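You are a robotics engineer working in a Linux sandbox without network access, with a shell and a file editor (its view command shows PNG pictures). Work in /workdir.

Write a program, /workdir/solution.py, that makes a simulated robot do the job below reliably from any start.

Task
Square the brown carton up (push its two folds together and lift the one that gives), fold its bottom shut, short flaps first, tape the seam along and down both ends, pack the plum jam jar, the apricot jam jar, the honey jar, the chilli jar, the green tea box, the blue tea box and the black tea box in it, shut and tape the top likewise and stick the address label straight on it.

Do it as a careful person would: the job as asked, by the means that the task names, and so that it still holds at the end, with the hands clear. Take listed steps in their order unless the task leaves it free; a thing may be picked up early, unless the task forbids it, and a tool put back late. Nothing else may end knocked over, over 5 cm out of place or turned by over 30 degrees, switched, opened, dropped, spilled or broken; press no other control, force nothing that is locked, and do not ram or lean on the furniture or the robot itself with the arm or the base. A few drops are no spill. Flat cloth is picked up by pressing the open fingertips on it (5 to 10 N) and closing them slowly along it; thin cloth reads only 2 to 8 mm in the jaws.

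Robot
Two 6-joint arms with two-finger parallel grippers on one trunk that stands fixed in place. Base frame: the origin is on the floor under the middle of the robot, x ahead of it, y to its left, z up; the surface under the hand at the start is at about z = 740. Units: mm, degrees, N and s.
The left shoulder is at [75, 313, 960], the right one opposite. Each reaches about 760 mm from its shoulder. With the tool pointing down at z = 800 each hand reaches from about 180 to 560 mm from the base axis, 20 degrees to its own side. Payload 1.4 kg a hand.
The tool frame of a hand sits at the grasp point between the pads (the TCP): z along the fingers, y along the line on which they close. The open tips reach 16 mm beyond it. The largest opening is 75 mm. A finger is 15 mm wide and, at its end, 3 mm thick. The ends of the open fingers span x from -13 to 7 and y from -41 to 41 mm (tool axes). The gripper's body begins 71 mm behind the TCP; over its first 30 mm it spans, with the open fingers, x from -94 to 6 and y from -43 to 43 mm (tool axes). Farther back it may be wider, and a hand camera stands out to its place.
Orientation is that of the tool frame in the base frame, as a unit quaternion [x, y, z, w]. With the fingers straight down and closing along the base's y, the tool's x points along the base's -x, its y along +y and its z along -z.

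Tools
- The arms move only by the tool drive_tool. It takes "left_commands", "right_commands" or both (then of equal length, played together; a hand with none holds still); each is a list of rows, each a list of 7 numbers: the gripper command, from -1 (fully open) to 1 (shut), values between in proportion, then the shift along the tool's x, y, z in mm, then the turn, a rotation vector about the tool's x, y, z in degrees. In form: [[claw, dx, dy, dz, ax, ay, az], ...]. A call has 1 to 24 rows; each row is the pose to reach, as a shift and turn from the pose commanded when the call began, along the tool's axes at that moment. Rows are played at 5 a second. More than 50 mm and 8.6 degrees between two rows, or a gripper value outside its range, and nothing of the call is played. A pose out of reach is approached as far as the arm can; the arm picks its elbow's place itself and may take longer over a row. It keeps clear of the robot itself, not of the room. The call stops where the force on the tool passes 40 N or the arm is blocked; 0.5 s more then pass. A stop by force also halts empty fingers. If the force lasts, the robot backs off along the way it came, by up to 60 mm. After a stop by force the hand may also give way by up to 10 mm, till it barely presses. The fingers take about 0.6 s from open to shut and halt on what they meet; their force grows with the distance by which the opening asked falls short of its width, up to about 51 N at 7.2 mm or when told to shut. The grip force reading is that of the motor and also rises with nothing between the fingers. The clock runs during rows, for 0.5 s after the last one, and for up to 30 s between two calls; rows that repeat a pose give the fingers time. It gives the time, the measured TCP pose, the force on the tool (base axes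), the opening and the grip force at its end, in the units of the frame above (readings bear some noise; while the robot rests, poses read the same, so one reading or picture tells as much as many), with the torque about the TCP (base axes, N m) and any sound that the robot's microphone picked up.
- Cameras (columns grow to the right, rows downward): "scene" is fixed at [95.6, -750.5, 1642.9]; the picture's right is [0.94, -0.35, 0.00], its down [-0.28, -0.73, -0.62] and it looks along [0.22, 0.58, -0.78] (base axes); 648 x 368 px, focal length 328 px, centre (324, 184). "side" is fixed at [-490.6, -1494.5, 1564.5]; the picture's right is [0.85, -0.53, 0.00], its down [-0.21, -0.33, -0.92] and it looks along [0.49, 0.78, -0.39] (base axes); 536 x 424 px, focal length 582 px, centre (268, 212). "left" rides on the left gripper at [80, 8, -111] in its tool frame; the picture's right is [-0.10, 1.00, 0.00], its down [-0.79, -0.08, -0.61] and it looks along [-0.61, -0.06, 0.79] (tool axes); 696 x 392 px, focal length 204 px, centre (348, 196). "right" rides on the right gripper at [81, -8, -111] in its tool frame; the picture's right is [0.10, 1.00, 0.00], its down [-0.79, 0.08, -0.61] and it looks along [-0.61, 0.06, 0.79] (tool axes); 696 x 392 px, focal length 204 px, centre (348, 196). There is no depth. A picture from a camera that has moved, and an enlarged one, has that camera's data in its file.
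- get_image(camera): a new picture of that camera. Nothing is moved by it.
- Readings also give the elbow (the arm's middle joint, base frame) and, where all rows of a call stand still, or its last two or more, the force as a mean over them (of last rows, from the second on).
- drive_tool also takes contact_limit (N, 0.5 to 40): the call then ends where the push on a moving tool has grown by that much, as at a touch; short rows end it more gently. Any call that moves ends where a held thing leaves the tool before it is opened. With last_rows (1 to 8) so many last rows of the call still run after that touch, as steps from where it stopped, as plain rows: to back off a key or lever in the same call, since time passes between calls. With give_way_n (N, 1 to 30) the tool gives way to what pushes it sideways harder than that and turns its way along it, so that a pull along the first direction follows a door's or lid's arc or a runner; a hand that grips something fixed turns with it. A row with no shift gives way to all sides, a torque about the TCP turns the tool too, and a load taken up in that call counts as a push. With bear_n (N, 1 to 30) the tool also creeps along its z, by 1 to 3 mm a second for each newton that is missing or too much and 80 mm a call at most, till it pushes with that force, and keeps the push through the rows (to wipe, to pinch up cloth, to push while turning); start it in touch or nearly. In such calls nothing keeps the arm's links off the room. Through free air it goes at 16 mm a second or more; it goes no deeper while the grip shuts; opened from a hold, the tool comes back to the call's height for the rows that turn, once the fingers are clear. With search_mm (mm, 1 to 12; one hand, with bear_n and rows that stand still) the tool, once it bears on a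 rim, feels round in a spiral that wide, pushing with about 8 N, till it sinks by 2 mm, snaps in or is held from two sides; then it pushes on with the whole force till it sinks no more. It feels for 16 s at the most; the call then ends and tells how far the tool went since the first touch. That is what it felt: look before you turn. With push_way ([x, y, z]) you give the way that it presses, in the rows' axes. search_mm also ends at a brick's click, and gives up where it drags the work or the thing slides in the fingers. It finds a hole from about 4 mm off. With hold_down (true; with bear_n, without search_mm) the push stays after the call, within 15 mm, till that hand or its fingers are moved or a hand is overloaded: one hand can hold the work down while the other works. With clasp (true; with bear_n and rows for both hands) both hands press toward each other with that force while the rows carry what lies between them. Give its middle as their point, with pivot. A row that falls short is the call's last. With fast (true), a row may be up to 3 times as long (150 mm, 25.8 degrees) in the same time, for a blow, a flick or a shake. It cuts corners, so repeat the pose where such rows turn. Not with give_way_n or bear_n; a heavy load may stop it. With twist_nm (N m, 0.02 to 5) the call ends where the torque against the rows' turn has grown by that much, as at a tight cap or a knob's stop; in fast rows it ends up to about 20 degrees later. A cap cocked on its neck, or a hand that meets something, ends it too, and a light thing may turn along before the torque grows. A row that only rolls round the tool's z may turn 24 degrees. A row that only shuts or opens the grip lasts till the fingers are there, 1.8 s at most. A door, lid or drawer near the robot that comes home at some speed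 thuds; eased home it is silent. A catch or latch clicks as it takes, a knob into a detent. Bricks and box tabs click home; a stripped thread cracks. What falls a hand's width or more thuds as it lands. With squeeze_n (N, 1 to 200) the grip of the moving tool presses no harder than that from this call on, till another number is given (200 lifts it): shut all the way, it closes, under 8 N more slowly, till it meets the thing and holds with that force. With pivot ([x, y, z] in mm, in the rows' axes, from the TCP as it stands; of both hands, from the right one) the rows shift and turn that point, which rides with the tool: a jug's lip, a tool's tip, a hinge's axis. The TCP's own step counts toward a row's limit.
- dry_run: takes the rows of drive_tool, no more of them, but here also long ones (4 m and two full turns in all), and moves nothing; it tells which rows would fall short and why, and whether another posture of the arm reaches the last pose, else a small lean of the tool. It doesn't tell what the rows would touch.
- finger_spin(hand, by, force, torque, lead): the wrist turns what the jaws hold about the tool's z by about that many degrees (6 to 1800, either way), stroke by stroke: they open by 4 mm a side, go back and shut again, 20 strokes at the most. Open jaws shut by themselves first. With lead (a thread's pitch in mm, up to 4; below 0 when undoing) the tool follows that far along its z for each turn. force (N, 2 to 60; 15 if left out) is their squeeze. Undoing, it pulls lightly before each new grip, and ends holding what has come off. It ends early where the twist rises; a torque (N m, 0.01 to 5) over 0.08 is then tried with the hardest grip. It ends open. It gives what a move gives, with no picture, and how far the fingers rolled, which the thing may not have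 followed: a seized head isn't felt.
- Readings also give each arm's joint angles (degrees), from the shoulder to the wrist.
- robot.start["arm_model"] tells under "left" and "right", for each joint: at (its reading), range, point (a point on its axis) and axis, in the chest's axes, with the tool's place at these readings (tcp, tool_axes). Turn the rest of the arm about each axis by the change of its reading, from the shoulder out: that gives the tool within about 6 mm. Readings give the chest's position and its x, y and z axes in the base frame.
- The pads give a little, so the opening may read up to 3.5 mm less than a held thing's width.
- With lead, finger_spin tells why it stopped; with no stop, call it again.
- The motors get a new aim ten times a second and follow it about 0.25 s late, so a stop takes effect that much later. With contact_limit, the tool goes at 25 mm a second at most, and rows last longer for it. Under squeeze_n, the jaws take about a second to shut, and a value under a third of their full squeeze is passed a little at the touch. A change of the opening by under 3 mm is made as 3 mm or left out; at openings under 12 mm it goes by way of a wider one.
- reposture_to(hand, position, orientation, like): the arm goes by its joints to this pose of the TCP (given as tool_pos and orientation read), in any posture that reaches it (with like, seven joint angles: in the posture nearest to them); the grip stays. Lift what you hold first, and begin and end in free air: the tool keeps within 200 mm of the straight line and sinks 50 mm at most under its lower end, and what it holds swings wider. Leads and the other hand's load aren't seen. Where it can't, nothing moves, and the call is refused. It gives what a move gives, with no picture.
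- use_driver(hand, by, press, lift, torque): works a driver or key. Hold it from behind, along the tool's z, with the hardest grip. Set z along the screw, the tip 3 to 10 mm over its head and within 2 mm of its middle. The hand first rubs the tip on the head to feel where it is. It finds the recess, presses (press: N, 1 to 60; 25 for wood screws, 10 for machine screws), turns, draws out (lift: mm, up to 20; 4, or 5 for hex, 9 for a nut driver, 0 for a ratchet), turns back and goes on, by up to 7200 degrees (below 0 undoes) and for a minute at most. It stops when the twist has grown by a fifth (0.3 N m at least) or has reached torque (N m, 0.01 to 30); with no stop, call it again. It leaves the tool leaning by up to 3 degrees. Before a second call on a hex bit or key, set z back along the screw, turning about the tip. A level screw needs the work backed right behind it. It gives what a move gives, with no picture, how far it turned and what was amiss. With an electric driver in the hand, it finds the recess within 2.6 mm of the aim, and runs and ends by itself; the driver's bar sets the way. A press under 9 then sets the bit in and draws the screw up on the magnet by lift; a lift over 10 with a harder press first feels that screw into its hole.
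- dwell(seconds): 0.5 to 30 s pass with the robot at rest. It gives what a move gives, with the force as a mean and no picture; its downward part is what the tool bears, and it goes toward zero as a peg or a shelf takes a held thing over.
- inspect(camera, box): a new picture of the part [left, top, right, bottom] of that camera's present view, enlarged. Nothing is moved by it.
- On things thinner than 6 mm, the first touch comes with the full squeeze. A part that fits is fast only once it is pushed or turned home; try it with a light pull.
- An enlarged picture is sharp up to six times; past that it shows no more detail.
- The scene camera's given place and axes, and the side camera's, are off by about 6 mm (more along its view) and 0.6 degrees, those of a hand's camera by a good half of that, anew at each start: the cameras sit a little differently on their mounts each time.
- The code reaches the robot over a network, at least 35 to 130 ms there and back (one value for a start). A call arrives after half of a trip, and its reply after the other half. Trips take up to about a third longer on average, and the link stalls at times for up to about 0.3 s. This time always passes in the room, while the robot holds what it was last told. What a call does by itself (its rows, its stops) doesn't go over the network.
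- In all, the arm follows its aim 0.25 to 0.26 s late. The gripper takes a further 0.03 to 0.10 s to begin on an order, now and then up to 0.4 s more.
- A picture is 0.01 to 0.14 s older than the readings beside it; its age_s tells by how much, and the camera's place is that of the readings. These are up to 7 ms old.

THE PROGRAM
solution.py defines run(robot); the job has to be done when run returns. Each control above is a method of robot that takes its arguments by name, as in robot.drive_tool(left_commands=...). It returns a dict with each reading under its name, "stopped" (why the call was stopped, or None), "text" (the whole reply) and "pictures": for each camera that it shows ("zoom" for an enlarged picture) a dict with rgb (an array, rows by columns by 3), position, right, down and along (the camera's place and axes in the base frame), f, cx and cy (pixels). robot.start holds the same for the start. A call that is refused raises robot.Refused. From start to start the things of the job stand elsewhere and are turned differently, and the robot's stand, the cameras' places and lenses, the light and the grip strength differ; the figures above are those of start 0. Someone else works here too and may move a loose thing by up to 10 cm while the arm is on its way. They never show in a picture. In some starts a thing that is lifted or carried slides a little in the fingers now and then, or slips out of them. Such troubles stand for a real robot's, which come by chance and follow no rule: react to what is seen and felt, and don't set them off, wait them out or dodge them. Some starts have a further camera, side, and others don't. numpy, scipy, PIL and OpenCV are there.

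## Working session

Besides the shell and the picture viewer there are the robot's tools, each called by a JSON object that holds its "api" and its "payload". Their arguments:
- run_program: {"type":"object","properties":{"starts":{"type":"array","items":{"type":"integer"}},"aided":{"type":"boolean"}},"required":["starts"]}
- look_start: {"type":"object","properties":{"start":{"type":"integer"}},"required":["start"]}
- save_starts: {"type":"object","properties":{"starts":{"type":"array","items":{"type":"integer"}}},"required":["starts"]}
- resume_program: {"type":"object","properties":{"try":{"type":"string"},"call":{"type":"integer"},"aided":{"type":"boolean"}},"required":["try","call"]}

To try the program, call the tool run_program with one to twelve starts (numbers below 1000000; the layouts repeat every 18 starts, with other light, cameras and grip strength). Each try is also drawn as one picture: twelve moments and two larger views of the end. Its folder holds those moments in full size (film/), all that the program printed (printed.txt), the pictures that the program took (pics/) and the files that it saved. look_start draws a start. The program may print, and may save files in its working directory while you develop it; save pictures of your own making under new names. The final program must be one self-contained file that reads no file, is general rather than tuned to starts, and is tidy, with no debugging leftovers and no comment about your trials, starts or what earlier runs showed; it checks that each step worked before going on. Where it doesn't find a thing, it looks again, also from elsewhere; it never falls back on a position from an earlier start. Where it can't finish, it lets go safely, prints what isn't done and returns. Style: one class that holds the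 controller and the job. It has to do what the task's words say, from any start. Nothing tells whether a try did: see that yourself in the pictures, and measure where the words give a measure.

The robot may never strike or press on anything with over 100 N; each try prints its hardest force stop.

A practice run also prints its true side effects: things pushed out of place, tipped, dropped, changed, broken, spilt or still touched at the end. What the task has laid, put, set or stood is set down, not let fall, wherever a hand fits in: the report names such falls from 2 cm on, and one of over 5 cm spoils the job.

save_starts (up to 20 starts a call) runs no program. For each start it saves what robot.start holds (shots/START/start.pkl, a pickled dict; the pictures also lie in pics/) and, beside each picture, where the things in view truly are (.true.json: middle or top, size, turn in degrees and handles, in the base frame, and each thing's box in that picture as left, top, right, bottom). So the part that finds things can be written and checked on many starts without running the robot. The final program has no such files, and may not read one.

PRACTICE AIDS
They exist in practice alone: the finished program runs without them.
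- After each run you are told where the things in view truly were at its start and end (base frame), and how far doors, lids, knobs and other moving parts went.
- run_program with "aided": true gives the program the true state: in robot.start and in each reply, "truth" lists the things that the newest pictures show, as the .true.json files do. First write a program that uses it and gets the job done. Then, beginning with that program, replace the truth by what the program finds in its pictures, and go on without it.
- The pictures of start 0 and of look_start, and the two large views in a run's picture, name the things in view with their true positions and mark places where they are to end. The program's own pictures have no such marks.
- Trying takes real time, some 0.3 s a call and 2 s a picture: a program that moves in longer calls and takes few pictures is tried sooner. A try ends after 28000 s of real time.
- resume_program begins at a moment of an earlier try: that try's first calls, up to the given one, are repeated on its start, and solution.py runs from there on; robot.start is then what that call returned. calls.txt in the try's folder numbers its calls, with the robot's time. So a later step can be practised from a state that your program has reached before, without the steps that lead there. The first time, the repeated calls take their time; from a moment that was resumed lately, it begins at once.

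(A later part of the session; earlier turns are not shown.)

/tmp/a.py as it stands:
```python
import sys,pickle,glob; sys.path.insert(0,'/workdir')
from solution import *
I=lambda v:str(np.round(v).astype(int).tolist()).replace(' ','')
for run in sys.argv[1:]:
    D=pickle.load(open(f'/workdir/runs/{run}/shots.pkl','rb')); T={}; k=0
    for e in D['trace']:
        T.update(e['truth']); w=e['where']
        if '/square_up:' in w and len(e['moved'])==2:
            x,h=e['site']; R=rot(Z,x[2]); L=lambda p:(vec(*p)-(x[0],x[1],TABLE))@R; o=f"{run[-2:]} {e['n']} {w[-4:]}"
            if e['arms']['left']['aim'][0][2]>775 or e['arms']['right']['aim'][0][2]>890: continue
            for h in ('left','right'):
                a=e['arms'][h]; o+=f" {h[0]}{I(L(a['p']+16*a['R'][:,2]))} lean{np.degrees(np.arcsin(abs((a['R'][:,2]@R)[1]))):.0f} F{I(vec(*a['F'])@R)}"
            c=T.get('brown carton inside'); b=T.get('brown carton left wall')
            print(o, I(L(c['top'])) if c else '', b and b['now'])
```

```bash
cd /workdir; sed -i "s/I(L(c\['top'\]))/I(L(c['centre']))/; s/T.get('brown carton inside')/T.get('brown carton left wall')/" /tmp/a.py; python3 /tmp/a.py 071_start52 071_start48
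```

```text
52 134 1372 l[-34,216,17] lean32 F[0,0,1] r[-44,-216,22] lean11 F[0,1,0] [-4,115,9] 2.0
52 136 1373 l[-29,215,1] lean32 F[0,4,9] r[-36,-217,10] lean11 F[1,0,1] [-4,115,9] 2.0
52 137 1374 l[-29,213,1] lean32 F[-1,14,11] r[-39,-200,5] lean2 F[1,-5,1] [-1,122,10] 2.0
52 138 1376 l[-29,212,2] lean32 F[-1,21,13] r[-36,-197,25] lean2 F[0,-11,-1] [0,123,13] 2.0
52 139 1376 l[-28,210,2] lean32 F[-2,17,10] r[-35,-191,85] lean15 F[0,-11,1] [2,122,26] 2.0
52 140 1376 l[-27,210,1] lean32 F[-2,14,10] r[-23,-181,127] lean13 F[1,-13,2] [3,127,34] 2.0
52 141 1379 l[-27,210,1] lean32 F[0,12,11] r[-41,-203,9] lean1 F[-1,-2,-1] [0,118,10] 2.0
52 210 1372 l[-34,213,17] lean32 F[0,0,0] r[-44,-215,19] lean11 F[0,0,0] [-4,114,9] 2.0
52 212 1373 l[-29,214,1] lean32 F[0,5,10] r[-36,-218,8] lean10 F[1,0,1] [-4,114,9] 2.0
52 213 1374 l[-29,213,1] lean32 F[1,13,11] r[-35,-201,6] lean2 F[-2,-6,1] [-2,121,10] 2.0
52 214 1376 l[-29,212,1] lean32 F[0,21,14] r[-36,-199,25] lean2 F[-1,-11,-2] [-3,121,13] 2.0
52 215 1376 l[-29,212,1] lean32 F[-1,17,12] r[-34,-191,84] lean15 F[1,-10,0] [-2,123,25] 2.0
52 216 1376 l[-29,212,1] lean32 F[0,15,14] r[-25,-181,124] lean13 F[0,-13,2] [0,127,34] 2.0
52 217 1379 l[-29,212,1] lean32 F[1,13,14] r[-40,-202,8] lean2 F[0,-3,0] [-2,120,10] 2.0
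52 244 1372 l[-35,211,18] lean32 F[0,1,1] r[-46,-217,18] lean11 F[0,0,0] [-5,115,9] 2.0
52 246 1373 l[-28,214,1] lean32 F[-1,1,7] r[-35,-217,8] lean11 F[0,1,1] [-5,115,9] 2.0
52 247 1374 l[-28,214,1] lean31 F[0,11,7] r[-33,-199,8] lean2 F[-2,-4,1] [-2,121,9] 2.0
52 248 1376 l[-29,213,2] lean32 F[1,16,8] r[-36,-197,26] lean2 F[-1,-11,-1] [-3,121,12] 2.0
52 249 1376 l[-26,208,1] lean32 F[-1,12,4] r[-37,-180,88] lean18 F[-1,-8,2] [-1,129,49] 30.9
52 250 1376 l[-26,209,1] lean32 F[0,9,5] r[-33,-149,130] lean20 F[-1,-6,2] [1,146,70] 49.4
48 143 1372 l[-33,216,16] lean31 F[0,0,0] r[-47,-215,20] lean11 F[0,1,0] [13,117,9] 2.0
48 145 1373 l[-30,214,0] lean32 F[-1,1,7] r[-40,-214,5] lean12 F[0,0,2] [13,117,9] 2.0
48 146 1374 l[-28,211,1] lean32 F[-2,9,7] r[-40,-198,6] lean3 F[0,-4,0] [15,123,9] 2.0
48 147 1376 l[-27,208,1] lean32 F[-2,15,5] r[-36,-196,27] lean3 F[-1,-11,-2] [16,123,13] 2.0
48 148 1376 l[-10,201,1] lean33 F[0,10,2] r[-41,-176,89] lean19 F[-2,-7,3] [30,127,52] 33.5
48 149 1376 l[-10,202,1] lean33 F[0,8,3] r[-38,-143,128] lean22 F[-1,-4,-1] [30,144,72] 51.8
```

```bash
cd /workdir; wc -l src/*.py tools/*; cat src/a_geometry.py src/b_work.py
```

```text
   205 src/a_geometry.py
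   168 src/b_image.py
   107 src/b_shapes.py
   147 src/b_work.py
   297 src/c_motion.py
    74 src/d_views.py
    80 src/dev.py
   156 src/e_sight.py
   204 src/f_goods.py
   239 src/g_carton.py
    99 src/h_tape.py
    42 src/i_label.py
    72 src/j_job.py
     4 src/z_run.py
    59 tools/ba.py
    16 tools/ba2.py
    34 tools/ba3.py
    21 tools/ba4.py
    21 tools/ba5.py
    20 tools/data.py
    24 tools/fake.py
    68 tools/fit0.py
    30 tools/fit1.py
     9 tools/fit2.py
    59 tools/fit3.py
    97 tools/flap.py
    20 tools/flip.py
    18 tools/gun.py
    20 tools/gun2.py
    43 tools/kin.py
    25 tools/label.py
     4 tools/last.sh
    11 tools/lay.py
   190 tools/lib.py
    88 tools/lib_old.py
     6 tools/m.py
    12 tools/mk.sh
    17 tools/mont.py
     4 tools/off.py
     9 tools/ov.py
     3 tools/p.sh
    65 tools/pack.py
    21 tools/pin.py
    28 tools/rect.py
     2 tools/s.sh
    91 tools/sim.py
    29 tools/sq.py
     8 tools/sub.py
    10 tools/summ.py
    25 tools/tape.py
    21 tools/topviews.py
    15 tools/tp.py
    15 tools/tr.py
    19 tools/turn.py
  3171 total
"""Make up a carton, pack seven goods in it, tape it shut and label it.

Units are mm, degrees, N and s. Poses are planned in a frame that the hand
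cameras measure; the arms' readings are calibrated against it at the start.
"""
from collections import namedtuple
from contextlib import suppress
from itertools import product
from types import SimpleNamespace

import cv2
import numpy as np
from scipy.optimize import least_squares
from scipy.spatial.transform import Rotation

# ---------------------------------------------------------------- geometry

X, Y, Z = np.eye(3)
TABLE = 740.0
OPEN, SHUT = 75.0, 0.0

# A place of the tool: position, axes, opening (None keeps it) and the force that it is to exert.
Pose = namedtuple("Pose", "p R grip force", defaults=(None, np.zeros(3)))
# A block: middle, axes and half sizes.
Block = namedtuple("Block", "p R half")


def vec(*values):
    return np.array(values, float)


def sin(angle):
    return np.sin(np.radians(angle))


def cos(angle):
    return np.cos(np.radians(angle))


def length(v):
    return np.linalg.norm(v, axis=-1)


def unit(v):
    return v / np.maximum(length(v), 1e-9)[..., None]


def heading(v):
    return np.degrees(np.arctan2(v[..., 1], v[..., 0]))


def level(angle):
    """The level direction with that heading."""
    return np.stack([cos(angle), sin(angle), np.zeros_like(angle, float)], -1)


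def wrap(angle, period=360):
    return (angle + period / 2) % period - period / 2


def rot(axis, angle):
    return Rotation.from_rotvec(unit(axis) * np.radians(angle)[..., None]).as_matrix()


def rotvec(R):
    return Rotation.from_matrix(R).as_rotvec(degrees=True)


def frame(z, x):
    """Axes with the given z, and x as near as can be to the given one."""
    z = unit(z)
    x = unit(x - z * np.sum(z * x, -1, keepdims=True))
    return np.stack([x, np.cross(z, x), np.broadcast_to(z, x.shape)], -1)


def leaning(toward, angle, x=None):
    """A tool that points down, its wrist leant toward a level direction."""
    return frame(-Z * cos(angle) - toward * sin(angle), toward if x is None else x)


def between(a, b, t):
    turn = Rotation.from_rotvec(rotvec(a.R.T @ b.R) * t, degrees=True).as_matrix()
    return Pose(a.p + (b.p - a.p) * t, a.R @ turn, b.grip, a.force + (b.force - a.force) * t)


def moved(pose, shift, **changes):
    return pose._replace(**{"p": pose.p + shift, "force": np.zeros(3), **changes})


def backed(pose, distance, **changes):
    """The pose drawn back along its fingers."""
    return moved(pose, -pose.R[:, 2] * distance, **changes)


def touching(point, R, grip=SHUT, force=0.0, normal=Z, span=0.0):
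    """The pose in which the fingertips bear on the plane through a point and push into it."""
    corners = vec(*product((-6, 7), (-3 - span / 2, 3 + span / 2), (0,))) @ R.T
    return Pose(point - 16 * R[:, 2] - normal * (corners @ normal).min(), R, grip, -normal * force)


CUBE = vec(*product((-1, 1), repeat=3))


def corners(block, grow=0.0):
    return block.p + (CUBE * (block.half + grow)) @ block.R.T


def cylinder(radius, low, high, sides=16):
    ring = level(np.arange(sides) * 360 / sides) * radius
    return np.vstack([ring + Z * low, ring + Z * high])


def gap(balls, block):
    """Distance of balls (x, y, z, radius) from a block, negative inside."""
    out = abs((balls[..., :3] - block.p) @ block.R) - block.half
    return length(np.maximum(out, 0)) + np.minimum(out.max(-1), 0) - balls[..., 3]


# ---------------------------------------------------------------- the arms

LOW = vec(-148, -88, 22, -88, 2, -118)
HIGH = vec(173, 118, 162, 88, 178, 118)
WRIST_TO_TCP = vec(43.9, 0, 166.3)
STIFFNESS = vec(80, 80, 80, 11, 10.5, 10)       # N m per radian
FRICTION = vec(.34, .88, .82, .75, .8, .7)      # by this a joint trails its command
PLAY = vec(-.13, 0, 0, -.06, -.15, -.22)        # by this a link trails its motor
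SAG = vec(0, .45, .6, .5, -.5, 0)               # of the links, per unit of gravity load
DROOP = vec(0, 0, -.3, -.2, .5, 0)              # of the motors, likewise
PLATFORM = Block(vec(0, 0, 420), np.eye(3), vec(150, 420, 420))
MAST = Block(vec(-60, 0, 1200), np.eye(3), vec(60, 60, 600))


def shoulder(side):
    """side is 1 for the right arm and -1 for the left."""
    return vec(60, -300 * side, 960)


def forward(side, q):
    """Tool position, tool axes and the chain (shoulder, elbow, bend, wrist, wrist centre)."""
    upper, fore, pitch = np.moveaxis(np.cumsum(q[..., 1:4], -1), -1, 0)
    out = level(side * q[..., 0])

    def along(angle):
        return out * sin(angle)[..., None] + Z * cos(angle)[..., None]

    top = shoulder(side) + 20 * out
    elbow = top + 264 * along(upper)
    bend = elbow + 60 * along(fore - 90) + 40 * along(fore)
    wrist = bend + 205 * along(fore)
    centre = wrist + 73.9 * along(pitch)
    angles = np.stack([side * q[..., 0], pitch, side * (q[..., 4] - 90)], -1)
    R = Rotation.from_euler("ZYX", angles, degrees=True).as_matrix() @ rot(Z, side * q[..., 5])
    return centre + R @ WRIST_TO_TCP, R, (top, elbow, bend, wrist, centre)


def inverse(side, p, R):
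    centre = p - R @ WRIST_TO_TCP - shoulder(side)
    swing = heading(centre)
    L = rot(Z, -swing) @ R
    pitch = np.degrees(np.arctan2(L[..., 0, 2], L[..., 2, 2])) % 360
    out = length(centre[..., :2]) - 20 - 73.9 * sin(pitch)
    up = centre[..., 2] - 73.9 * cos(pitch)
    fore = np.hypot(60, 245)
    knee = np.degrees(np.arccos(np.clip((out ** 2 + up ** 2 - 264 ** 2 - fore ** 2) / (528 * fore), -1, 1)))
    q2 = np.degrees(np.arctan2(out, up) - np.arctan2(fore * sin(knee), 264 + fore * cos(knee)))
    q3 = knee + np.degrees(np.arctan2(60, 245))
    q5 = 90 - side * np.degrees(np.arcsin(np.clip(L[..., 1, 2], -1, 1)))
    q6 = side * np.degrees(np.arctan2(L[..., 1, 0], L[..., 1, 1]))
    return np.stack([side * swing, q2, q3, pitch - q2 - q3, q5, q6], -1)


def slack(q):
    """Degrees left to the nearest joint limit."""
    return np.minimum(q - LOW, HIGH - q).min(-1)


def gravity(q):
    """The arm's own weight on each joint, in the units of SAG and DROOP."""
    upper, fore, pitch = np.moveaxis(np.cumsum(q[..., 1:4], -1), -1, 0)
    hand = 1.2 * sin(pitch) * (74 + 60 * sin(q[..., 4]))
    elbow = 1.8 * (245 * sin(fore) - 60 * cos(fore)) + hand
    none = np.zeros_like(hand)
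    return np.stack([none, (792 * sin(upper) + elbow) / 1000, elbow / 1000, hand / 200,
                     cos(pitch) * cos(q[..., 4]), none], -1)


def yielding(side, q, force, point):
    """By how much each soft joint gives when the tool exerts a force at a point of its own."""
    p, R, _ = forward(side, q + np.vstack([np.zeros(6), np.eye(6) * .01]))
    work = (p + R @ point) @ force / 1000
    return np.degrees((work[1:] - work[0]) / np.radians(.01) / STIFFNESS)


def hand_balls(side, width):
    """The hand in its tool frame, as convex groups of balls: two fingers, body, motor, camera."""
    finger = vec(*[(x, r, z, r) for z, r, xs in ((13, 2.5, (-4, 5)), (0, 4, (-12, -4, 3)),
                                                 (-20, 7, (-26, -13, 0)), (-40, 10, (-48, -25, -3)),
                                                 (-58, 13, (-80, -55, -30, -6))) for x in xs])
    finger[:, 1] += width / 2
    body = vec(*[(x, y, -82, 14) for x in (-80, -56, -32, -8) for y in (-29, 0, 29)])
    motor = vec(*[(-44, 0, z, 29) for z in (-114, -140, -166)])
    camera = vec((10, 0, -125, 8), (35, 0, -125, 8), (58, -5 * side, -125, 8), (81, -8 * side, -120, 16))
    return [finger, finger * (1, -1, 1, 1), body, motor, camera]


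# ---------------------------------------------------------------- hand poses, in the frame of the thing worked on

DOWN = frame(-Z, -X)


def placed(pose, x, height=0.0):
    R = rot(Z, x[2])
    return Pose(R @ pose.p + (x[0], x[1], TABLE + height), R @ pose.R, pose.grip, R @ pose.force)


def tip(x, y, z, R, grip=SHUT, force=np.zeros(3)):
    """The pose with the fingertips at a point, none of their corners lower."""
    return touching(vec(x, y, z), R, grip)._replace(force=force)


def brace(y, z, push=0, lean=32, x=-25):
    """The left fingers at the flat carton's left fold, leant so as to bear on its lower layer."""
    return tip(x, y, z, rot(X, -lean) @ DOWN, force=-push * Y)


def lifter(y, z, force=np.zeros(3), lean=12, x=-35):
    """The right fingers at its right fold."""
    return tip(x, y, z, rot(X, lean) @ rot(Y, -25) @ DOWN, force=force)


def lifting(angle, push):
    """They push toward the left fold, at first upright so as to bear on the upper layer."""
    y, z = -35 - 170 * cos(angle), 170 * sin(angle) + 1
    return lifter(y, z, push * unit(vec(0, 205 - y, 4 - z)), np.interp(angle, (10, 18, 30), (1, 12, 20)))


def overbending(angle):
    return lifter(-155 - 160 * cos(angle), 160 * sin(angle), lean=20, x=-20)


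def clasping(side, half, pitch, push=0, lean=42):
    """Shut fingers on a wall at y = half or -half, pointing ahead and down by the pitch."""
    inward = side * Y
    R = frame(inward * sin(lean) + vec(cos(pitch), 0, -sin(pitch)) * cos(lean), vec(-sin(pitch), 0, -cos(pitch)))
    return Pose(-inward * half - 16 * R[:, 2], R, SHUT, inward * push)


# From here on heights count from the hinges of the long flaps.

def on_short_flap(out, angle, R, push, off, span, reach=60, x=0):
    way, normal = Z * cos(angle) - out * sin(angle), out * cos(angle) + Z * sin(angle)
    point = out * HALF_LONG + (x, 0, -3.5) + way * reach + normal * (1.75 + off)
    return touching(point, R, span, push, normal, span)


def astride(side, shear, grip, back=0):
    """A hand has the upper edge of the upright short flap on its side."""
    return backed(Pose(vec(0, -side * HALF_LONG, 68), rot(Z, shear) @ leaning(-X, 25), grip), back)


def left_flap(angle, push=0, off=0):
    return on_short_flap(Y, angle, leaning(Y, 40), push, off, 70, np.interp(angle, (15, 50), (70, 60)))


def right_flap(angle, push=0, off=0):
    """On the empty carton, with two fingertips far apart so that it keeps square."""
    R = leaning(-Y, np.interp(angle, (30, 100), (28, 12)), Y)
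    return on_short_flap(-Y, angle, R, push, off, 70, np.interp(angle, (15, 50), (73, 60)))


def right_top_flap(angle, push=0, off=0):
    return on_short_flap(-Y, angle, leaning(-X, 28), push, off, 0, 62, 16)


def keeping(angle, push=0, off=0):
    """The left hand keeps its short flap down and leaves room for the right hand."""
    return on_short_flap(Y, angle, leaning(Y, 58), push, off, 50, 56)


def wedge(angle, push=0, lift=0, grip=OPEN):
    """The open right hand holds both short flaps, one with each finger."""
    reach, bias = np.interp(angle, (65, 93), (70, 78)), np.interp(angle, (65, 93), (40, 45))
    return tip(16, reach * sin(angle) + bias - HALF_LONG, reach * cos(angle) - 1.7 + lift,
               leaning(-X, 20), grip, -push * Z)


NEAR, FAR = -1, 1


def pinching(flap, angle, grip=SHUT, push=0, back=0):
    """The left hand has the left end of a long flap between its fingers."""
    T = rot(Y, -flap * angle)
    pose = Pose(flap * HALF_WIDE * X + T @ vec(0, 103, 64), T @ leaning(Y, 73), grip)
    return backed(pose, back, force=-push * Z)


def holding(angle, push=0, lift=0):
    """The right hand keeps the near long flap down."""
    return tip(60 * sin(angle) - HALF_WIDE, -50, 1.7 + 60 * cos(angle) + lift, leaning(-X, 20), OPEN,
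               push * (X * cos(angle) - Z * sin(angle)))


def sweeping(flap, angle, push=0, lift=0, off=0):
    """One left finger turns a long flap; once both are shut, each finger holds one of them."""
    lean = np.interp(angle, (54, 75), (48, 36)) if flap == NEAR else 44
    x = flap * (HALF_WIDE - 62 * sin(angle) + (1.7 + off) * cos(angle) - 22.5)
    return tip(x, 90 if flap == NEAR else 60, 1.7 * sin(angle) + 62 * cos(angle) + lift, leaning(Y, lean), 45,
               -push * (Z * sin(angle) + flap * X * cos(angle)))


def anchoring(lift, push=0):
    """The left hand pins the carton down beside the seam."""
    return tip(68, 20, 1.7 + lift, leaning(level(30), 45, Y), force=-push * Z)


def dragging(grip, back=0):
    """The left hand has the upper edge of the upright far flap."""
    return backed(Pose(vec(HALF_WIDE, 30, 72), leaning(Y, 25), grip), back)


# The hand on the gun's handle, in the gun's frame: to move it about, and to tape with it.
MOVING_GRIP = Pose(vec(44, 0, -7), leaning(-X, 20))
TAPING_GRIP = Pose(vec(46, 0, -7), leaning(-X, 8, X))


def rolling(grip, y, z, rise, force=np.zeros(3)):
    """The hand when the roller's axis is at (y, z) over the seam and the handle rises toward +y."""
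    R = frame(-X, -Y * cos(rise) - Z * sin(rise))
    return Pose(vec(0, y, z) + R @ (grip.p - ROLLER), R @ grip.R, SHUT, force)


def on_label(x, z, pitch, grip=SHUT):
    """Fingertips that point along x and down by the pitch, one above the other."""
    R = frame(vec(cos(pitch), 0, -sin(pitch)), Y)
    return Pose(vec(x, 0, z) - 16 * R[:, 2], R, grip)


def dabbing(x, z, push=0):
    return tip(x, 0, z, leaning(X, 30), 44, -push * Z)


def on_good(height, tilt, depth):
    """Fingers that reach a depth below the top of a standing thing, the wrist leant along its x."""
    R = leaning(X, tilt)
    return Pose(Z * (height - depth + 7 * cos(tilt)) - 9 * R[:, 2], R)


# Where the goods go in the carton, in the order of packing: x, y and the heading of the hand's x.
SLOTS = {"jar": ((48, -58, 0), (-48, -58, 180), (0, 91, 90), (48, 54, 0)),
         "tea": ((46, -2, 0), (-46, -2, 180), (-46, 52, 180))}
```

```bash
cd /workdir; cat src/c_motion.py
```

```text
class Packer:
    """The controller of both arms, their cameras, and the job."""

    def __init__(self, robot):
        self.robot = robot
        self.reply = robot.start
        self.random = np.random.default_rng(0)
        self.left, self.right = self.new_arm("left", -1), self.new_arm("right", 1)
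        self.arms = (self.left, self.right)
        self.heard = []
        self.surveyed = False
        self.table = None
        self.carton = None
        self.gun = None
        self.label = None
        self.goods = []
        self.site = None        # the place and height that work() counts poses from

    # ------------------------------------------------------------ arm control

    def new_arm(self, name, side):
        """errors: offsets of the joints (6), of the base (3) and of the camera's mount (3 + 3)."""
        arm = SimpleNamespace(name=name, side=side, errors=np.zeros(15), way=np.zeros(6), trim=np.zeros(6),
                              casts=[], held=None)
        self.carry(arm)
        (p, R), picture = self.reading(arm)[:2], self.robot.start["pictures"][name]
        arm.camera = Pose(R.T @ (picture["position"] - p), R.T @ camera_axes(picture))
        arm.command = self.reading(arm)._replace(grip=min(self.width(arm), OPEN))
        arm.aim = self.pose(arm)._replace(grip=arm.command.grip)
        return arm

    @staticmethod
    def carry(arm, balls=np.zeros((0, 4)), weight=0.0, centre=np.zeros(3), point=vec(0, 0, 16)):
        """Tell an arm what it holds: its outline, its weight and where that acts, and its working point."""
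        arm.cargo, arm.weight, arm.centre, arm.point = balls, weight, centre, point

    def other(self, arm):
        return self.right if arm is self.left else self.left

    def width(self, arm):
        return self.reply[arm.name + "_gripper_width"]

    def reading(self, arm):
        return Pose(vec(*self.reply[arm.name + "_tool_pos"]),
                    Rotation.from_quat(self.reply[arm.name + "_orientation"]).as_matrix())

    def joints(self, arm):
        return inverse(arm.side, *self.reading(arm)[:2])

    @staticmethod
    def true_pose(arm, q):
        p, R, _ = forward(arm.side, q + arm.errors[:6] + SAG * gravity(q))
        return Pose(p + arm.errors[6:9], R)

    def pose(self, arm):
        return self.true_pose(arm, self.joints(arm) + PLAY * arm.way)

    @staticmethod
    def exact(arm, p, R):
        """The joint readings for true poses, whether within the limits or not."""
        q = inverse(arm.side, p - arm.errors[6:9], R) - arm.errors[:6]
        return q - SAG * gravity(q)

    def solve(self, arm, pose):
        """The joint readings that come nearest to a true pose."""
        q = self.exact(arm, pose.p, pose.R)
        if slack(q) > 2:
            return q

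        def miss(x):
            got = self.true_pose(arm, x)
            return np.r_[got.p - pose.p, 1.5 * rotvec(got.R @ pose.R.T)]

        return least_squares(miss, np.clip(q, LOW + 2.1, HIGH - 2.1), bounds=(LOW + 2, HIGH - 2), xtol=1e-4).x

    def reachable(self, arm, pose, spare=6):
        """The pose, its wrist leant toward the shoulder as far as reach demands."""
        across = np.cross((pose.p - shoulder(arm.side)) * (1, 1, 0), Z)
        axes = rot(across, np.arange(0., 62, 2)) @ pose.R
        room = np.minimum(slack(self.exact(arm, pose.p, axes)), spare)
        return pose._replace(R=axes[room.argmax()])

    @staticmethod
    def order(arm, q, force):
        """The pose to command so that the soft joints come to q and the tool exerts a force."""
        q = (q + arm.way * (FRICTION - PLAY) + DROOP * gravity(q) + arm.trim
             + yielding(arm.side, q, force, arm.point) + yielding(arm.side, q, Z * arm.weight, arm.centre))
        return Pose(*forward(arm.side, np.clip(q, LOW + (.5, .5, -4, .5, .5, .5), HIGH - (.5, .5, -4, .5, .5, .5)))[:2])

    def call(self, control, **arguments):
        try:
            reply = getattr(self.robot, control)(**arguments)
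        except self.robot.Refused as refusal:
            raise RuntimeError(f"{control} was refused: {refusal}")
        if "left_tool_pos" in reply:
            self.reply = reply
        self.heard += [line for line in reply["text"].splitlines() if line.startswith("heard")]
        return reply

    def send(self, orders, **options):
        """Play (arm, commanded poses) pairs together. Raises if a call ends before its last row."""
        rows = [[] for _ in orders]
        for k in range(len(orders[0][1])):
            spans = [(poses[k - 1] if k else arm.command, poses[k]) for arm, poses in orders]
            parts = int(max(max(length(b.p - a.p) / 49, length(rotvec(a.R.T @ b.R)) / 8.4) for a, b in spans)) + 1
            for row, (a, b) in zip(rows, spans):
                row += [between(a, b, (i + 1) / parts) for i in range(parts)]
        for first in range(0, len(rows[0]), 24):
            for (arm, _), row in zip(orders, rows):
                p, R = arm.command[:2]
                options[arm.name + "_commands"] = [
                    np.r_[1 - 2 * to.grip / OPEN, R.T @ (to.p - p), rotvec(R.T @ to.R)].tolist()
                    for to in row[first:first + 24]]
                arm.command = row[first:first + 24][-1]
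            reply = self.call("drive_tool", **options)
            short = [line for line in reply["text"].splitlines() if "out of reach" in line or "would meet" in line]
            if reply["stopped"] or short:
                for arm, _ in orders:
                    arm.command = self.reading(arm)._replace(grip=arm.command.grip)
                    arm.aim = self.pose(arm)._replace(grip=arm.command.grip)
                raise RuntimeError(reply["stopped"] or short[0])

    def resume(self, arm):
        """In free air after a stop: make the commanded pose known again."""
        arm.command = self.reading(arm)._replace(grip=arm.command.grip)
        self.call("reposture_to", hand=arm.name, position=list(self.reply[arm.name + "_tool_pos"]),
                  orientation=list(self.reply[arm.name + "_orientation"]), like=list(self.reply[arm.name + "_joint angles"]))

    def go(self, left=None, right=None, step=30, turn=6, hold=0, settle=0):
        """Move either hand or both along straight lines through true poses."""
        paths = [(arm, [arm.aim] + ([way] if isinstance(way, Pose) else list(way)))
                 for arm, way in zip(self.arms, (left, right)) if way is not None]
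        stations = [[] for _ in paths]
        for k in range(1, len(paths[0][1])):
            for _, way in paths:
                if way[k].grip is None:
                    way[k] = way[k]._replace(grip=way[k - 1].grip)
            spans = [way[k - 1:k + 1] for _, way in paths]
            parts = int(max(max(length(b.p - a.p) / step, length(rotvec(a.R.T @ b.R)) / turn,
                                length(b.force - a.force) / 2) for a, b in spans) - 1e-6) + 1
            for row, (a, b) in zip(stations, spans):
                row += [between(a, b, (i + 1) / parts) for i in range(parts)]
        orders = []
        for (arm, way), row in zip(paths, stations):
            arm.trim, last, poses = np.zeros(6), self.solve(arm, arm.aim), []
            for pose in row:
                q = self.solve(arm, pose)
                moves = abs(q - last) > .08
                arm.way, last = np.where(moves, np.sign(q - last), arm.way), np.where(moves, q, last)
                poses.append(self.order(arm, q, pose.force)._replace(grip=pose.grip))
            arm.aim = way[-1]
            orders.append((arm, poses + poses[-1:] * hold))
        self.send(orders)
        for _ in range(settle):
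            self.settle(*[arm for arm, _ in paths])

    def work(self, left=None, right=None, **options):
        """As go, with poses in the frame of the present site."""
        self.go(*[way and [placed(pose, *self.site) for pose in ([way] if isinstance(way, Pose) else way)]
                  for way in (left, right)], **options)

    def drive(self, arm, way, **options):
        self.go(**{arm.name: way}, **options)

    def settle(self, *arms):
        """Take out what the joints' friction has left of the way to the aim."""
        orders = []
        for arm in arms:
            q = self.solve(arm, arm.aim)
            now, goal = self.pose(arm), self.true_pose(arm, q)
            if length(now.p - goal.p) > 2.5 or length(rotvec(now.R.T @ goal.R)) > 1:
                error = q - self.joints(arm) - PLAY * arm.way
                moves = abs(error) > (.15, .25, .25, .3, .3, .5)
                arm.way, arm.trim = np.where(moves, np.sign(error), arm.way), arm.trim + .8 * error * moves
                orders.append((arm, [self.order(arm, q, arm.aim.force)._replace(grip=arm.aim.grip)] * 2))
        if orders:
            self.send(orders)

    def jaws(self, arm, width, squeeze=200):
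        """Work the fingers alone and give their opening once they are at rest."""
        arm.aim = arm.aim._replace(grip=width)
        for _ in range(4):
            before = self.width(arm)
            self.send([(arm, [arm.command._replace(grip=width)])], squeeze_n=squeeze)
            if abs(self.width(arm) - before) < 1 or abs(self.width(arm) - width) < 1:
                break
        return self.width(arm)

    def wait(self, seconds):
        self.call("dwell", seconds=seconds)

    # ------------------------------------------------------------ keeping clear

    def outline(self, arm, q, width):
        """The arm at N sets of joint readings, as convex groups of balls, each (N, count, 4)."""
        p, R, chain = forward(arm.side, q + arm.errors[:6])
        p = p + arm.errors[6:9]
        top, elbow, bend, wrist, centre = (point + arm.errors[6:9] for point in chain)
        hand = hand_balls(arm.side, width) + ([arm.cargo] if len(arm.cargo) else [])
        groups = [(p[:, None] + balls[:, :3] @ R.transpose(0, 2, 1), balls[:, 3]) for balls in hand]
        out = np.cross(unit(centre - wrist), level(arm.side * q[:, 0] + 90))
        for a, b, radius, count in ((centre + 50 * out, centre + 70 * out, 38, 2), (wrist, centre, 30, 3),
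                                    (bend, wrist, 36, 5), (elbow, bend, 42, 2), (top, elbow, 35, 5)):
            groups.append((a[:, None] + (b - a)[:, None] * np.linspace(0, 1, count)[:, None], radius))
        return [np.dstack([points, np.broadcast_to(radius, points.shape[:2])]) for points, radius in groups]

    def clearance(self, arm, q, width, blocks, partner=True):
        """The least room at N sets of joint readings: to the table, the blocks and the robot itself."""
        groups = self.outline(arm, q, width)
        balls, front = np.hstack(groups), np.hstack(groups[:-3])
        room = [balls[..., 2] - balls[..., 3] - TABLE, gap(front, PLATFORM) - 20, gap(front, MAST) - 40]
        room += [gap(balls, block) for block in blocks]
        room.append(self.apart(front, groups[-1]) - 5)
        if partner:
            other = self.other(arm)
            theirs = np.hstack(self.outline(other, self.joints(other)[None], other.aim.grip))
            room.append(self.apart(balls[:, ::2], theirs[:, ::2]) - 55)
        return np.hstack(room).min(1)

    @staticmethod
    def apart(a, b):
        distance = length(a[:, :, None, :3] - b[:, None, :, :3]) - a[:, :, None, 3] - b[:, None, :, 3]
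        return distance.min(2)

    def route(self, arm, goal, width, margin=25):
        """Joint readings that lead from the arm's aim to a goal and keep clear of everything."""
        start, blocks = self.solve(arm, arm.aim), self.obstacles()
        ends = self.clearance(arm, np.array([start, goal]), width, blocks)

        def densely(stops):
            return np.vstack([np.linspace(a, b, int(abs((b - a) * (1.6, 1.6, 1.3, 1, 1, .7)).max() / 6) + 2)[1:]
                              for a, b in zip(stops, stops[1:])])

        def excess(path):
            from_ends = abs(path[:, None] - (start, goal)).max(2)
            need = np.minimum((ends - 2 + .7 * np.maximum(from_ends - 3, 0)).min(1), margin)
            return np.maximum(need - self.clearance(arm, path, width, blocks), 0).sum()

        def raised(q, height):
            p, R = self.true_pose(arm, q)[:2]
            return self.solve(arm, self.reachable(arm, Pose(p + Z * max(height - p[2], 10), R)))

        options = [[]]
        for height in (900, 970, 1030, 1090):
            a, b = raised(start, height), raised(goal, height)
            options += [[a], [b], [a, b]]
        tried = []
        for attempt in range(300):
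            if attempt < len(options):
                stops = options[attempt]
            else:
                stops = min(tried, key=lambda entry: entry[0])[1] or [(start + goal) / 2]
                stops = stops if len(stops) > 2 or attempt % 3 else [stops[0], (stops[0] + stops[-1]) / 2, stops[-1]]
                stops = [np.clip(q + self.random.normal(0, 9, 6), LOW + 5, HIGH - 5) for q in stops]
            path = densely([start, *stops, goal])
            tried.append((excess(path), stops, path))
            if tried[-1][0] == 0:
                return path
        worst, _, path = min(tried, key=lambda entry: entry[0])
        if worst > 30:
            raise RuntimeError(f"the {arm.name} hand finds no free way")
        return path

    def move(self, arm, pose, step=45, hold=0, settle=0):
        """Take a hand to a pose by a way that keeps clear of everything."""
        grip = arm.aim.grip if pose.grip is None else pose.grip
        path = self.route(arm, self.solve(arm, pose), max(grip, arm.aim.grip, self.width(arm)))
        way = [self.true_pose(arm, q)._replace(grip=grip) for q in path[:-1]]
        self.drive(arm, way + [pose], step=step, turn=8, hold=hold, settle=settle)

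    def approach(self, left=None, right=None, **options):
        """As move, with poses in the frame of the present site."""
        for arm, pose in ((self.right, right), (self.left, left)):
            if pose:
                self.move(arm, placed(pose, *self.site), **options)

    def room(self, arm, poses, blocks, width=SHUT):
        """For each true pose, the least of the room round the arm and twice the slack of its joints."""
        q = self.exact(arm, vec(*[pose.p for pose in poses]), vec(*[pose.R for pose in poses]))
        room = 2 * slack(q)
        near = room > 0
        if near.any():
            room[near] = np.minimum(room[near], self.clearance(arm, q[near], width, blocks, partner=False))
        return room

    def rest_pose(self, arm):
        p = shoulder(arm.side) + (235, -20 * arm.side, 60)
        return self.reachable(arm, Pose(p, leaning(-X, 10), None if len(arm.cargo) else SHUT))

    def stay(self, arm, pose):
        """Take a hand to a pose unless it is there."""
        if length(arm.aim.p - pose.p) > 30:
            self.move(arm, pose, hold=2)

    def rest(self, *arms):
        for arm in arms:
            self.stay(arm, self.rest_pose(arm))
```

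```bash
cd /workdir; cat src/g_carton.py
```

```text
    # ------------------------------------------------------------ opening and turning the carton

    def square_up(self):
        """Push the folds together, lift the right one, and bend the tube past square so that it stays."""
        carton, was = self.carton, self.carton.x
        self.site = (was, 0)
        self.approach(brace(220, 150), lifter(-215, 150), hold=2)
        self.find_carton(*self.arms, views=[self.photo(arm) for arm in self.arms])
        if length(carton.x[:2] - was[:2]) > 20:
            raise RuntimeError("the carton is not where it was")
        self.site = (carton.x, 0)
        self.stay(self.right, placed(lifter(-215, 150), *self.site))
        self.stay(self.left, placed(brace(220, 150), *self.site))
        self.work(brace(214, 15), lifter(-217, 20), settle=1)
        self.work(brace(214, -6), lifter(-217, 4), step=5)
        self.work(brace(207, -6, 5), lifting(1, 5), step=6)
        for stages in ([(8, 8), (8, 11)], [(8, 25)] * 3 + [(12, 22), (18, 16), (30, 10)], [(45, 7)]):
            self.work([brace(207, -6, push) for _, push in stages], [lifting(*stage) for stage in stages], step=10)
        left, right = (self.pose(arm) for arm in self.arms)
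        if length(left.p + 16 * left.R[:, 2] - right.p - 16 * right.R[:, 2]) > 404:
            self.work([brace(207, -6, 5)] * 2, [lifting(25, 5), lifting(2, 3)], step=10)
            raise RuntimeError("the carton doesn't open")
        stages = (60, 5), (75, 4), (90, 4)
        self.work([brace(207, -6, push) for _, push in stages], [lifting(*stage) for stage in stages], step=14)
        self.work(brace(207, 24, x=-15), step=8)
        self.work([brace(145, 24, 0, 35, -15), brace(86, 18, 0, 60, -15)],
                  [lifter(y, 160, lean=20, x=-20) for y in (-100, -160)], step=10)
        self.work(right=[overbending(angle) for angle in range(90, 146, 5)], step=12)
        self.wait(30)
        self.work(right=[overbending(angle) for angle in range(140, 69, -10)], step=20)
        self.work([brace(125, 30, 0, 60, -15), brace(145, 230)], [lifter(-245, 200, lean=20, x=-20)] * 2)
        carton.x, carton.stance = np.r_[shifted(carton.x, 0, -37), np.zeros(5)], LYING
        self.find_carton(*self.arms, flaps=3)
        if abs(carton.x[3]) > 15:
            raise RuntimeError("the carton doesn't stay square")

    def clasped(self, x, height, half, pitch, lean, push=0):
        """Both hands' poses on two walls, at a place whose y runs from the right hand to the left."""
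        return [placed(clasping(arm.side, half, each, push, lean), x, height)
                for arm, each in zip(self.arms, np.broadcast_to(pitch, 2))]

    def clasp(self, x, height, half, pitch, lean, push):
        """Take the carton between both hands' shut fingers."""
        left, right = self.clasped(x, height + 110, half + 45, np.maximum(pitch, 55), lean)
        self.move(self.right, self.reachable(self.right, right))
        self.move(self.left, self.reachable(self.left, left))
        self.go(*zip(*[self.clasped(x, height + lift, half + off, pitch, lean) for lift, off in ((20, 25), (0, 20))]),
                hold=2, settle=1)
        self.go(*zip(*[self.clasped(x, height, half, pitch, lean, force) for force in (0, push)]), step=8, hold=2)

    def bring(self, stages, half, lean, push):
        """Lead the clasped carton through (place, height, pitch) stages, then let go of it."""
        self.go(*zip(*[self.clasped(x, height, half, pitch, lean, push) for x, height, pitch in stages]),
                step=12, turn=3.5, hold=1)
        x, height, pitch = stages[-1]
        self.go(*zip(*[self.clasped(x, height, half + off, pitch, lean) for off in (0, 25)]), step=10)
        self.go(*self.clasped(x, height + 60, half + 70, np.minimum(pitch, 72), lean))

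    def tumble(self, start, low, goal, high, half, pitches):
        """Lift the carton off-centre between two fingertips, so that it swings down by a quarter turn."""
        self.clasp(start, low, half, pitches[0], 42, 6)
        stages = [(start[:3] + (goal - start[:3]) * t, high * sin(90 * t) + low * cos(90 * t) + 14,
                   pitches[0] + (pitches[1] - pitches[0]) * t) for t in np.linspace(0, 1, 9)]
        self.bring(stages + [(goal, high + 4, pitches[1]), (goal, high - 3, pitches[1])], half, 42, 6)

    def slide(self, goal, height, half, lean, push, lift):
        """Clasp the carton in the middle of its end walls and shift it, each hand at its roomiest pitch."""
        start = self.carton.x[:3]

        def room(arm, pitch):
            poses = [placed(clasping(arm.side, half + off, pitch, 0, lean), x, height)
                     for x in (start, goal) for off in (0, 25)]
            return self.room(arm, poses, self.things(self.carton)).min()

        pitch = [max(range(45, 86, 5), key=lambda each: room(arm, each)) for arm in self.arms]
        self.clasp(start, height, half, pitch, lean, push)
        self.bring([(start + (goal - start) * t, height + lift * (t < 1), pitch) for t in np.linspace(0, 1, 7)],
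                   half, lean, push)
        self.shift_carton(goal)
        self.find_carton(*self.arms)

    def stand_bottom_up(self):
        carton, goal = self.carton, self.spot("folding")
        if carton.x[0] < 425:
            self.slide(goal + (40, 0, -10), 90, 122, 42, 6, 8)
        self.tumble(shifted(carton.x, -30), 90, goal, 166.5, 122, (32, 95))
        carton.x, carton.stance = np.r_[goal, np.zeros(5)], BOTTOM_UP
        self.find_carton(*self.arms)

    def straighten(self):
        """Take the standing tube by both short flaps and bend it a little past square."""
        start, goal = self.carton.x[:4], np.r_[self.spot("folding"), 0]
        goal[3] = 11 if start[3] < 0 else -3
        self.site = (start, 187)
        self.approach(*[astride(arm.side, start[3], 49, 60) for arm in self.arms])
        self.work(*[astride(arm.side, start[3], 49, 35) for arm in self.arms], settle=1)
        self.work(*[astride(arm.side, start[3], 49) for arm in self.arms], step=15)
        if not all([1 < self.jaws(arm, SHUT) < 8 for arm in self.arms]):
            raise RuntimeError("a hand has missed its short flap")
        self.go(*[[placed(astride(arm.side, x[3], SHUT), x, 187) for x in np.linspace(start, goal, 6)[1:]]
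                  for arm in self.arms], step=15, turn=4, hold=2, settle=1)
        self.site = (goal, 187)
        self.work(*[astride(arm.side, 3, SHUT) for arm in self.arms])
        self.work(*[astride(arm.side, 3, 30) for arm in self.arms], hold=3)
        self.work(*[astride(arm.side, 3, 30, 60) for arm in self.arms])
        self.carton.x[:4] = *goal[:3], 0
        self.find_carton(*self.arms)

    def turn_upright(self):
        carton, goal = self.carton, self.spot("turning")
        if carton.stance is BOTTOM_UP:
            self.tumble(shifted(carton.x, 0, 45, -90), 123, goal, 165, 87, (60, 95))
            carton.x, carton.stance = np.r_[shifted(goal, 13, 0, 90), np.zeros(5)], ON_END
            self.find_carton(*self.arms)
        goal = goal - (20, 0, 0)
        self.tumble(shifted(carton.x, 0, 33, -90), 120, goal, 84, 87, (25, 102))
        carton.x, carton.stance = np.r_[shifted(goal, 0, 0, 90), np.zeros(5)], UPRIGHT
        self.find_carton(*self.arms)

    def drag_to(self, name):
        """Slide the open, upright carton to a spot by its far flap."""
        carton, goal = self.carton, self.spot(name)
        for _ in range(3):
            start = carton.x[:3]
            if length(start[:2] - goal[:2]) < 18 and abs(start[2] - goal[2]) < 6:
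                return
            self.site = (start, 102.5)
            self.approach(dragging(49, 70))
            self.work(dragging(49, 40), settle=1)
            self.work(dragging(49), step=15)
            self.jaws(self.left, SHUT)
            self.go([placed(dragging(SHUT), start + (goal - start) * t, 102.5) for t in np.linspace(.2, 1, 5)],
                    step=15, turn=4, settle=1)
            self.site = (goal, 102.5)
            self.jaws(self.left, 26)
            self.work(dragging(26, 70))
            self.shift_carton(goal)
            self.find_carton(*self.arms)
        raise RuntimeError("the carton doesn't slide into place")

    def shift_carton(self, x):
        """Note the carton's new place; what is packed goes along."""
        self.goods = [good for good in self.goods if not good.packed]
        self.carton.x = np.r_[x, self.carton.x[3:]]

    # ------------------------------------------------------------ folding

    def crease_short_flaps(self, height, right, most):
        """Bend both short flaps past shut and hold them there, so that they spring back only a little."""
        def both(angles, push=0, off=0):
            return [[flap(angle, min(max(angle, 0) / 10, push), off) for angle in angles] for flap in (left_flap, right)]

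        self.site = (self.carton.x, height)
        self.approach(moved(left_flap(-15, 0, 25), 70 * Z), moved(right(-15, 0, 15), 70 * Z))
        self.work(left_flap(-15, 0, 15), right(-15, 0, 10), hold=1, settle=1)
        self.work(*both(np.linspace(0, 48, 5), 4.5), step=15, hold=1)
        self.work(*both(np.linspace(60, most, 5), 4.5), step=15, hold=1)
        self.wait(20)
        self.work(*both((100, 85, 70, 52), off=6))
        self.work(moved(left_flap(52, 0, 6), vec(0, 35, 70)), moved(right(52, 0, 6), 40 * Z))

    def hold_short_flaps(self, rest, push):
        """The left hand pushes its flap down until the right hand has both."""
        self.work(keeping(rest, 0, 15), wedge(rest, 0, 25))
        self.work([keeping(rest + 5), keeping(80, 4), keeping(100, 4.5)], step=10, hold=1)
        self.settle(self.right)
        self.work(right=[wedge(rest), wedge(75, 3), wedge(85, 3.5), wedge(93, 3.5)], step=8, hold=1)
        pressing = [wedge(100 if push > 6 else 91)._replace(force=vec(0, 1.2, -force)) for force in np.linspace(5.5, push, 3)]
        self.work([keeping(92, 1), keeping(85, 0, 8), moved(keeping(85, 0, 8), vec(0, 65, 55))], pressing, step=15)

    def free_short_flaps(self):
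        self.work(right=[wedge(93), wedge(93, grip=26), wedge(93, grip=SHUT), wedge(93, 0, 75, SHUT)])

    def pinch_flap(self, flap):
        self.work(pinching(flap, 0, 60, back=60), settle=1)
        self.work(pinching(flap, 0, 60), step=15)
        if not 1 < self.jaws(self.left, SHUT) < 8:
            raise RuntimeError("the left hand has missed a long flap")
        self.work([pinching(flap, angle, push=4) for angle in (0, 15, 30, 42)], step=10, turn=4, hold=1)

    def shut_far_flap(self, first):
        stages = [(first, 0)] + [stage for stage in ((8, 6), (20, 7), (33, 7), (45, 7), (60, 7), (75, 8), (86, 9), (90, 18))
                                 if stage[0] > first]
        self.work([sweeping(FAR, *stage) for stage in stages], step=8, hold=1)
        self.work(right=[holding(90), holding(90, 0, 30), moved(holding(90, 0, 70), vec(-50, -90, 0))])
        self.carton.x[4:] = 90
        self.find_carton(self.right)
        if self.carton.x[6:].min() < 75:
            raise RuntimeError("the long flaps are not shut")

    def fold_bottom(self):
        """Short flaps, then long flaps, which the left hand keeps shut. The near one also steers the carton."""
        goal = self.spot("taping")
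        for _ in range(3):
            if abs(self.carton.x[3]) > 4 or abs(self.carton.x[:3] - self.spot("folding")) @ (1, 1, 4) > 45:
                self.straighten()
        self.crease_short_flaps(187, right_flap, 112)
        self.carton.x[4:6] = 70
        self.find_carton(*self.arms)
        start = self.carton.x[:3]
        self.site = (start, 187)
        self.approach(keeping(65, 0, 60), wedge(65, 0, 70))
        self.hold_short_flaps(65, 5.5)
        self.pinch_flap(NEAR)
        self.free_short_flaps()
        self.go(*[[placed(pose, start + (goal - start) * t, 187) for t in np.linspace(0, 1, 7)[1:]]
                  for pose in (pinching(NEAR, 42, push=2), wedge(93, 0, 75, SHUT))], step=12, turn=3, hold=2)
        self.shift_carton(goal)
        self.site = (goal, 187)
        self.work([pinching(NEAR, angle, push=4) for angle in (55, 65, 72)], step=10, turn=4, hold=1)
        self.work(right=holding(72, 0, 30), settle=1)
        self.work(right=[holding(72), holding(72, 6)], step=10, hold=1)
        self.work(pinching(NEAR, 70, 15), hold=2)
        self.work([pinching(NEAR, 66, 15, back=25), pinching(NEAR, 60, 15, back=60)])
        self.work(right=[holding(80, 7), holding(90, 11)], step=8, hold=1)
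        self.pinch_flap(FAR)
        self.work([pinching(FAR, angle, push=4) for angle in (55, 65, 72)], step=10, turn=4, hold=1)
        self.wait(10)
        self.work([pinching(FAR, angle, push=2) for angle in (60, 45)], step=10, turn=5)
        self.work(pinching(FAR, 42, 26), hold=2)
        self.work(pinching(FAR, 42, 26, back=60))
        self.work([moved(sweeping(FAR, 38, 0, 35), vec(6, y, 0)) for y in (70, 0)], settle=1)
        self.shut_far_flap(38)

    def fold_top(self):
        """Likewise on the packed carton, which is heavy enough for the long flaps to be pushed over."""
        self.crease_short_flaps(102.5, right_top_flap, 106)
        self.hold_short_flaps(60, 11)
        self.work([sweeping(NEAR, 0, 0, 50, 12), sweeping(NEAR, 0, 0, 0, 12)], settle=1)
        self.work([sweeping(NEAR, *stage) for stage in ((0, 0), (8, 6), (20, 8), (33, 8), (45, 8), (54, 8))],
                  step=8, hold=2)
        self.free_short_flaps()
        self.work([sweeping(NEAR, *stage) for stage in ((62, 9), (75, 10), (88, 11))], step=8, hold=1)
        self.work(right=holding(88, 0, 30), settle=1)
        self.work(right=[holding(88), holding(90, 14)], step=10, hold=1)
        self.work([sweeping(NEAR, 88), sweeping(NEAR, 88, 0, 100), sweeping(FAR, 0, 0, 50, 12),
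                   sweeping(FAR, 0, 0, 0, 12)], settle=1)
        self.shut_far_flap(0)
```

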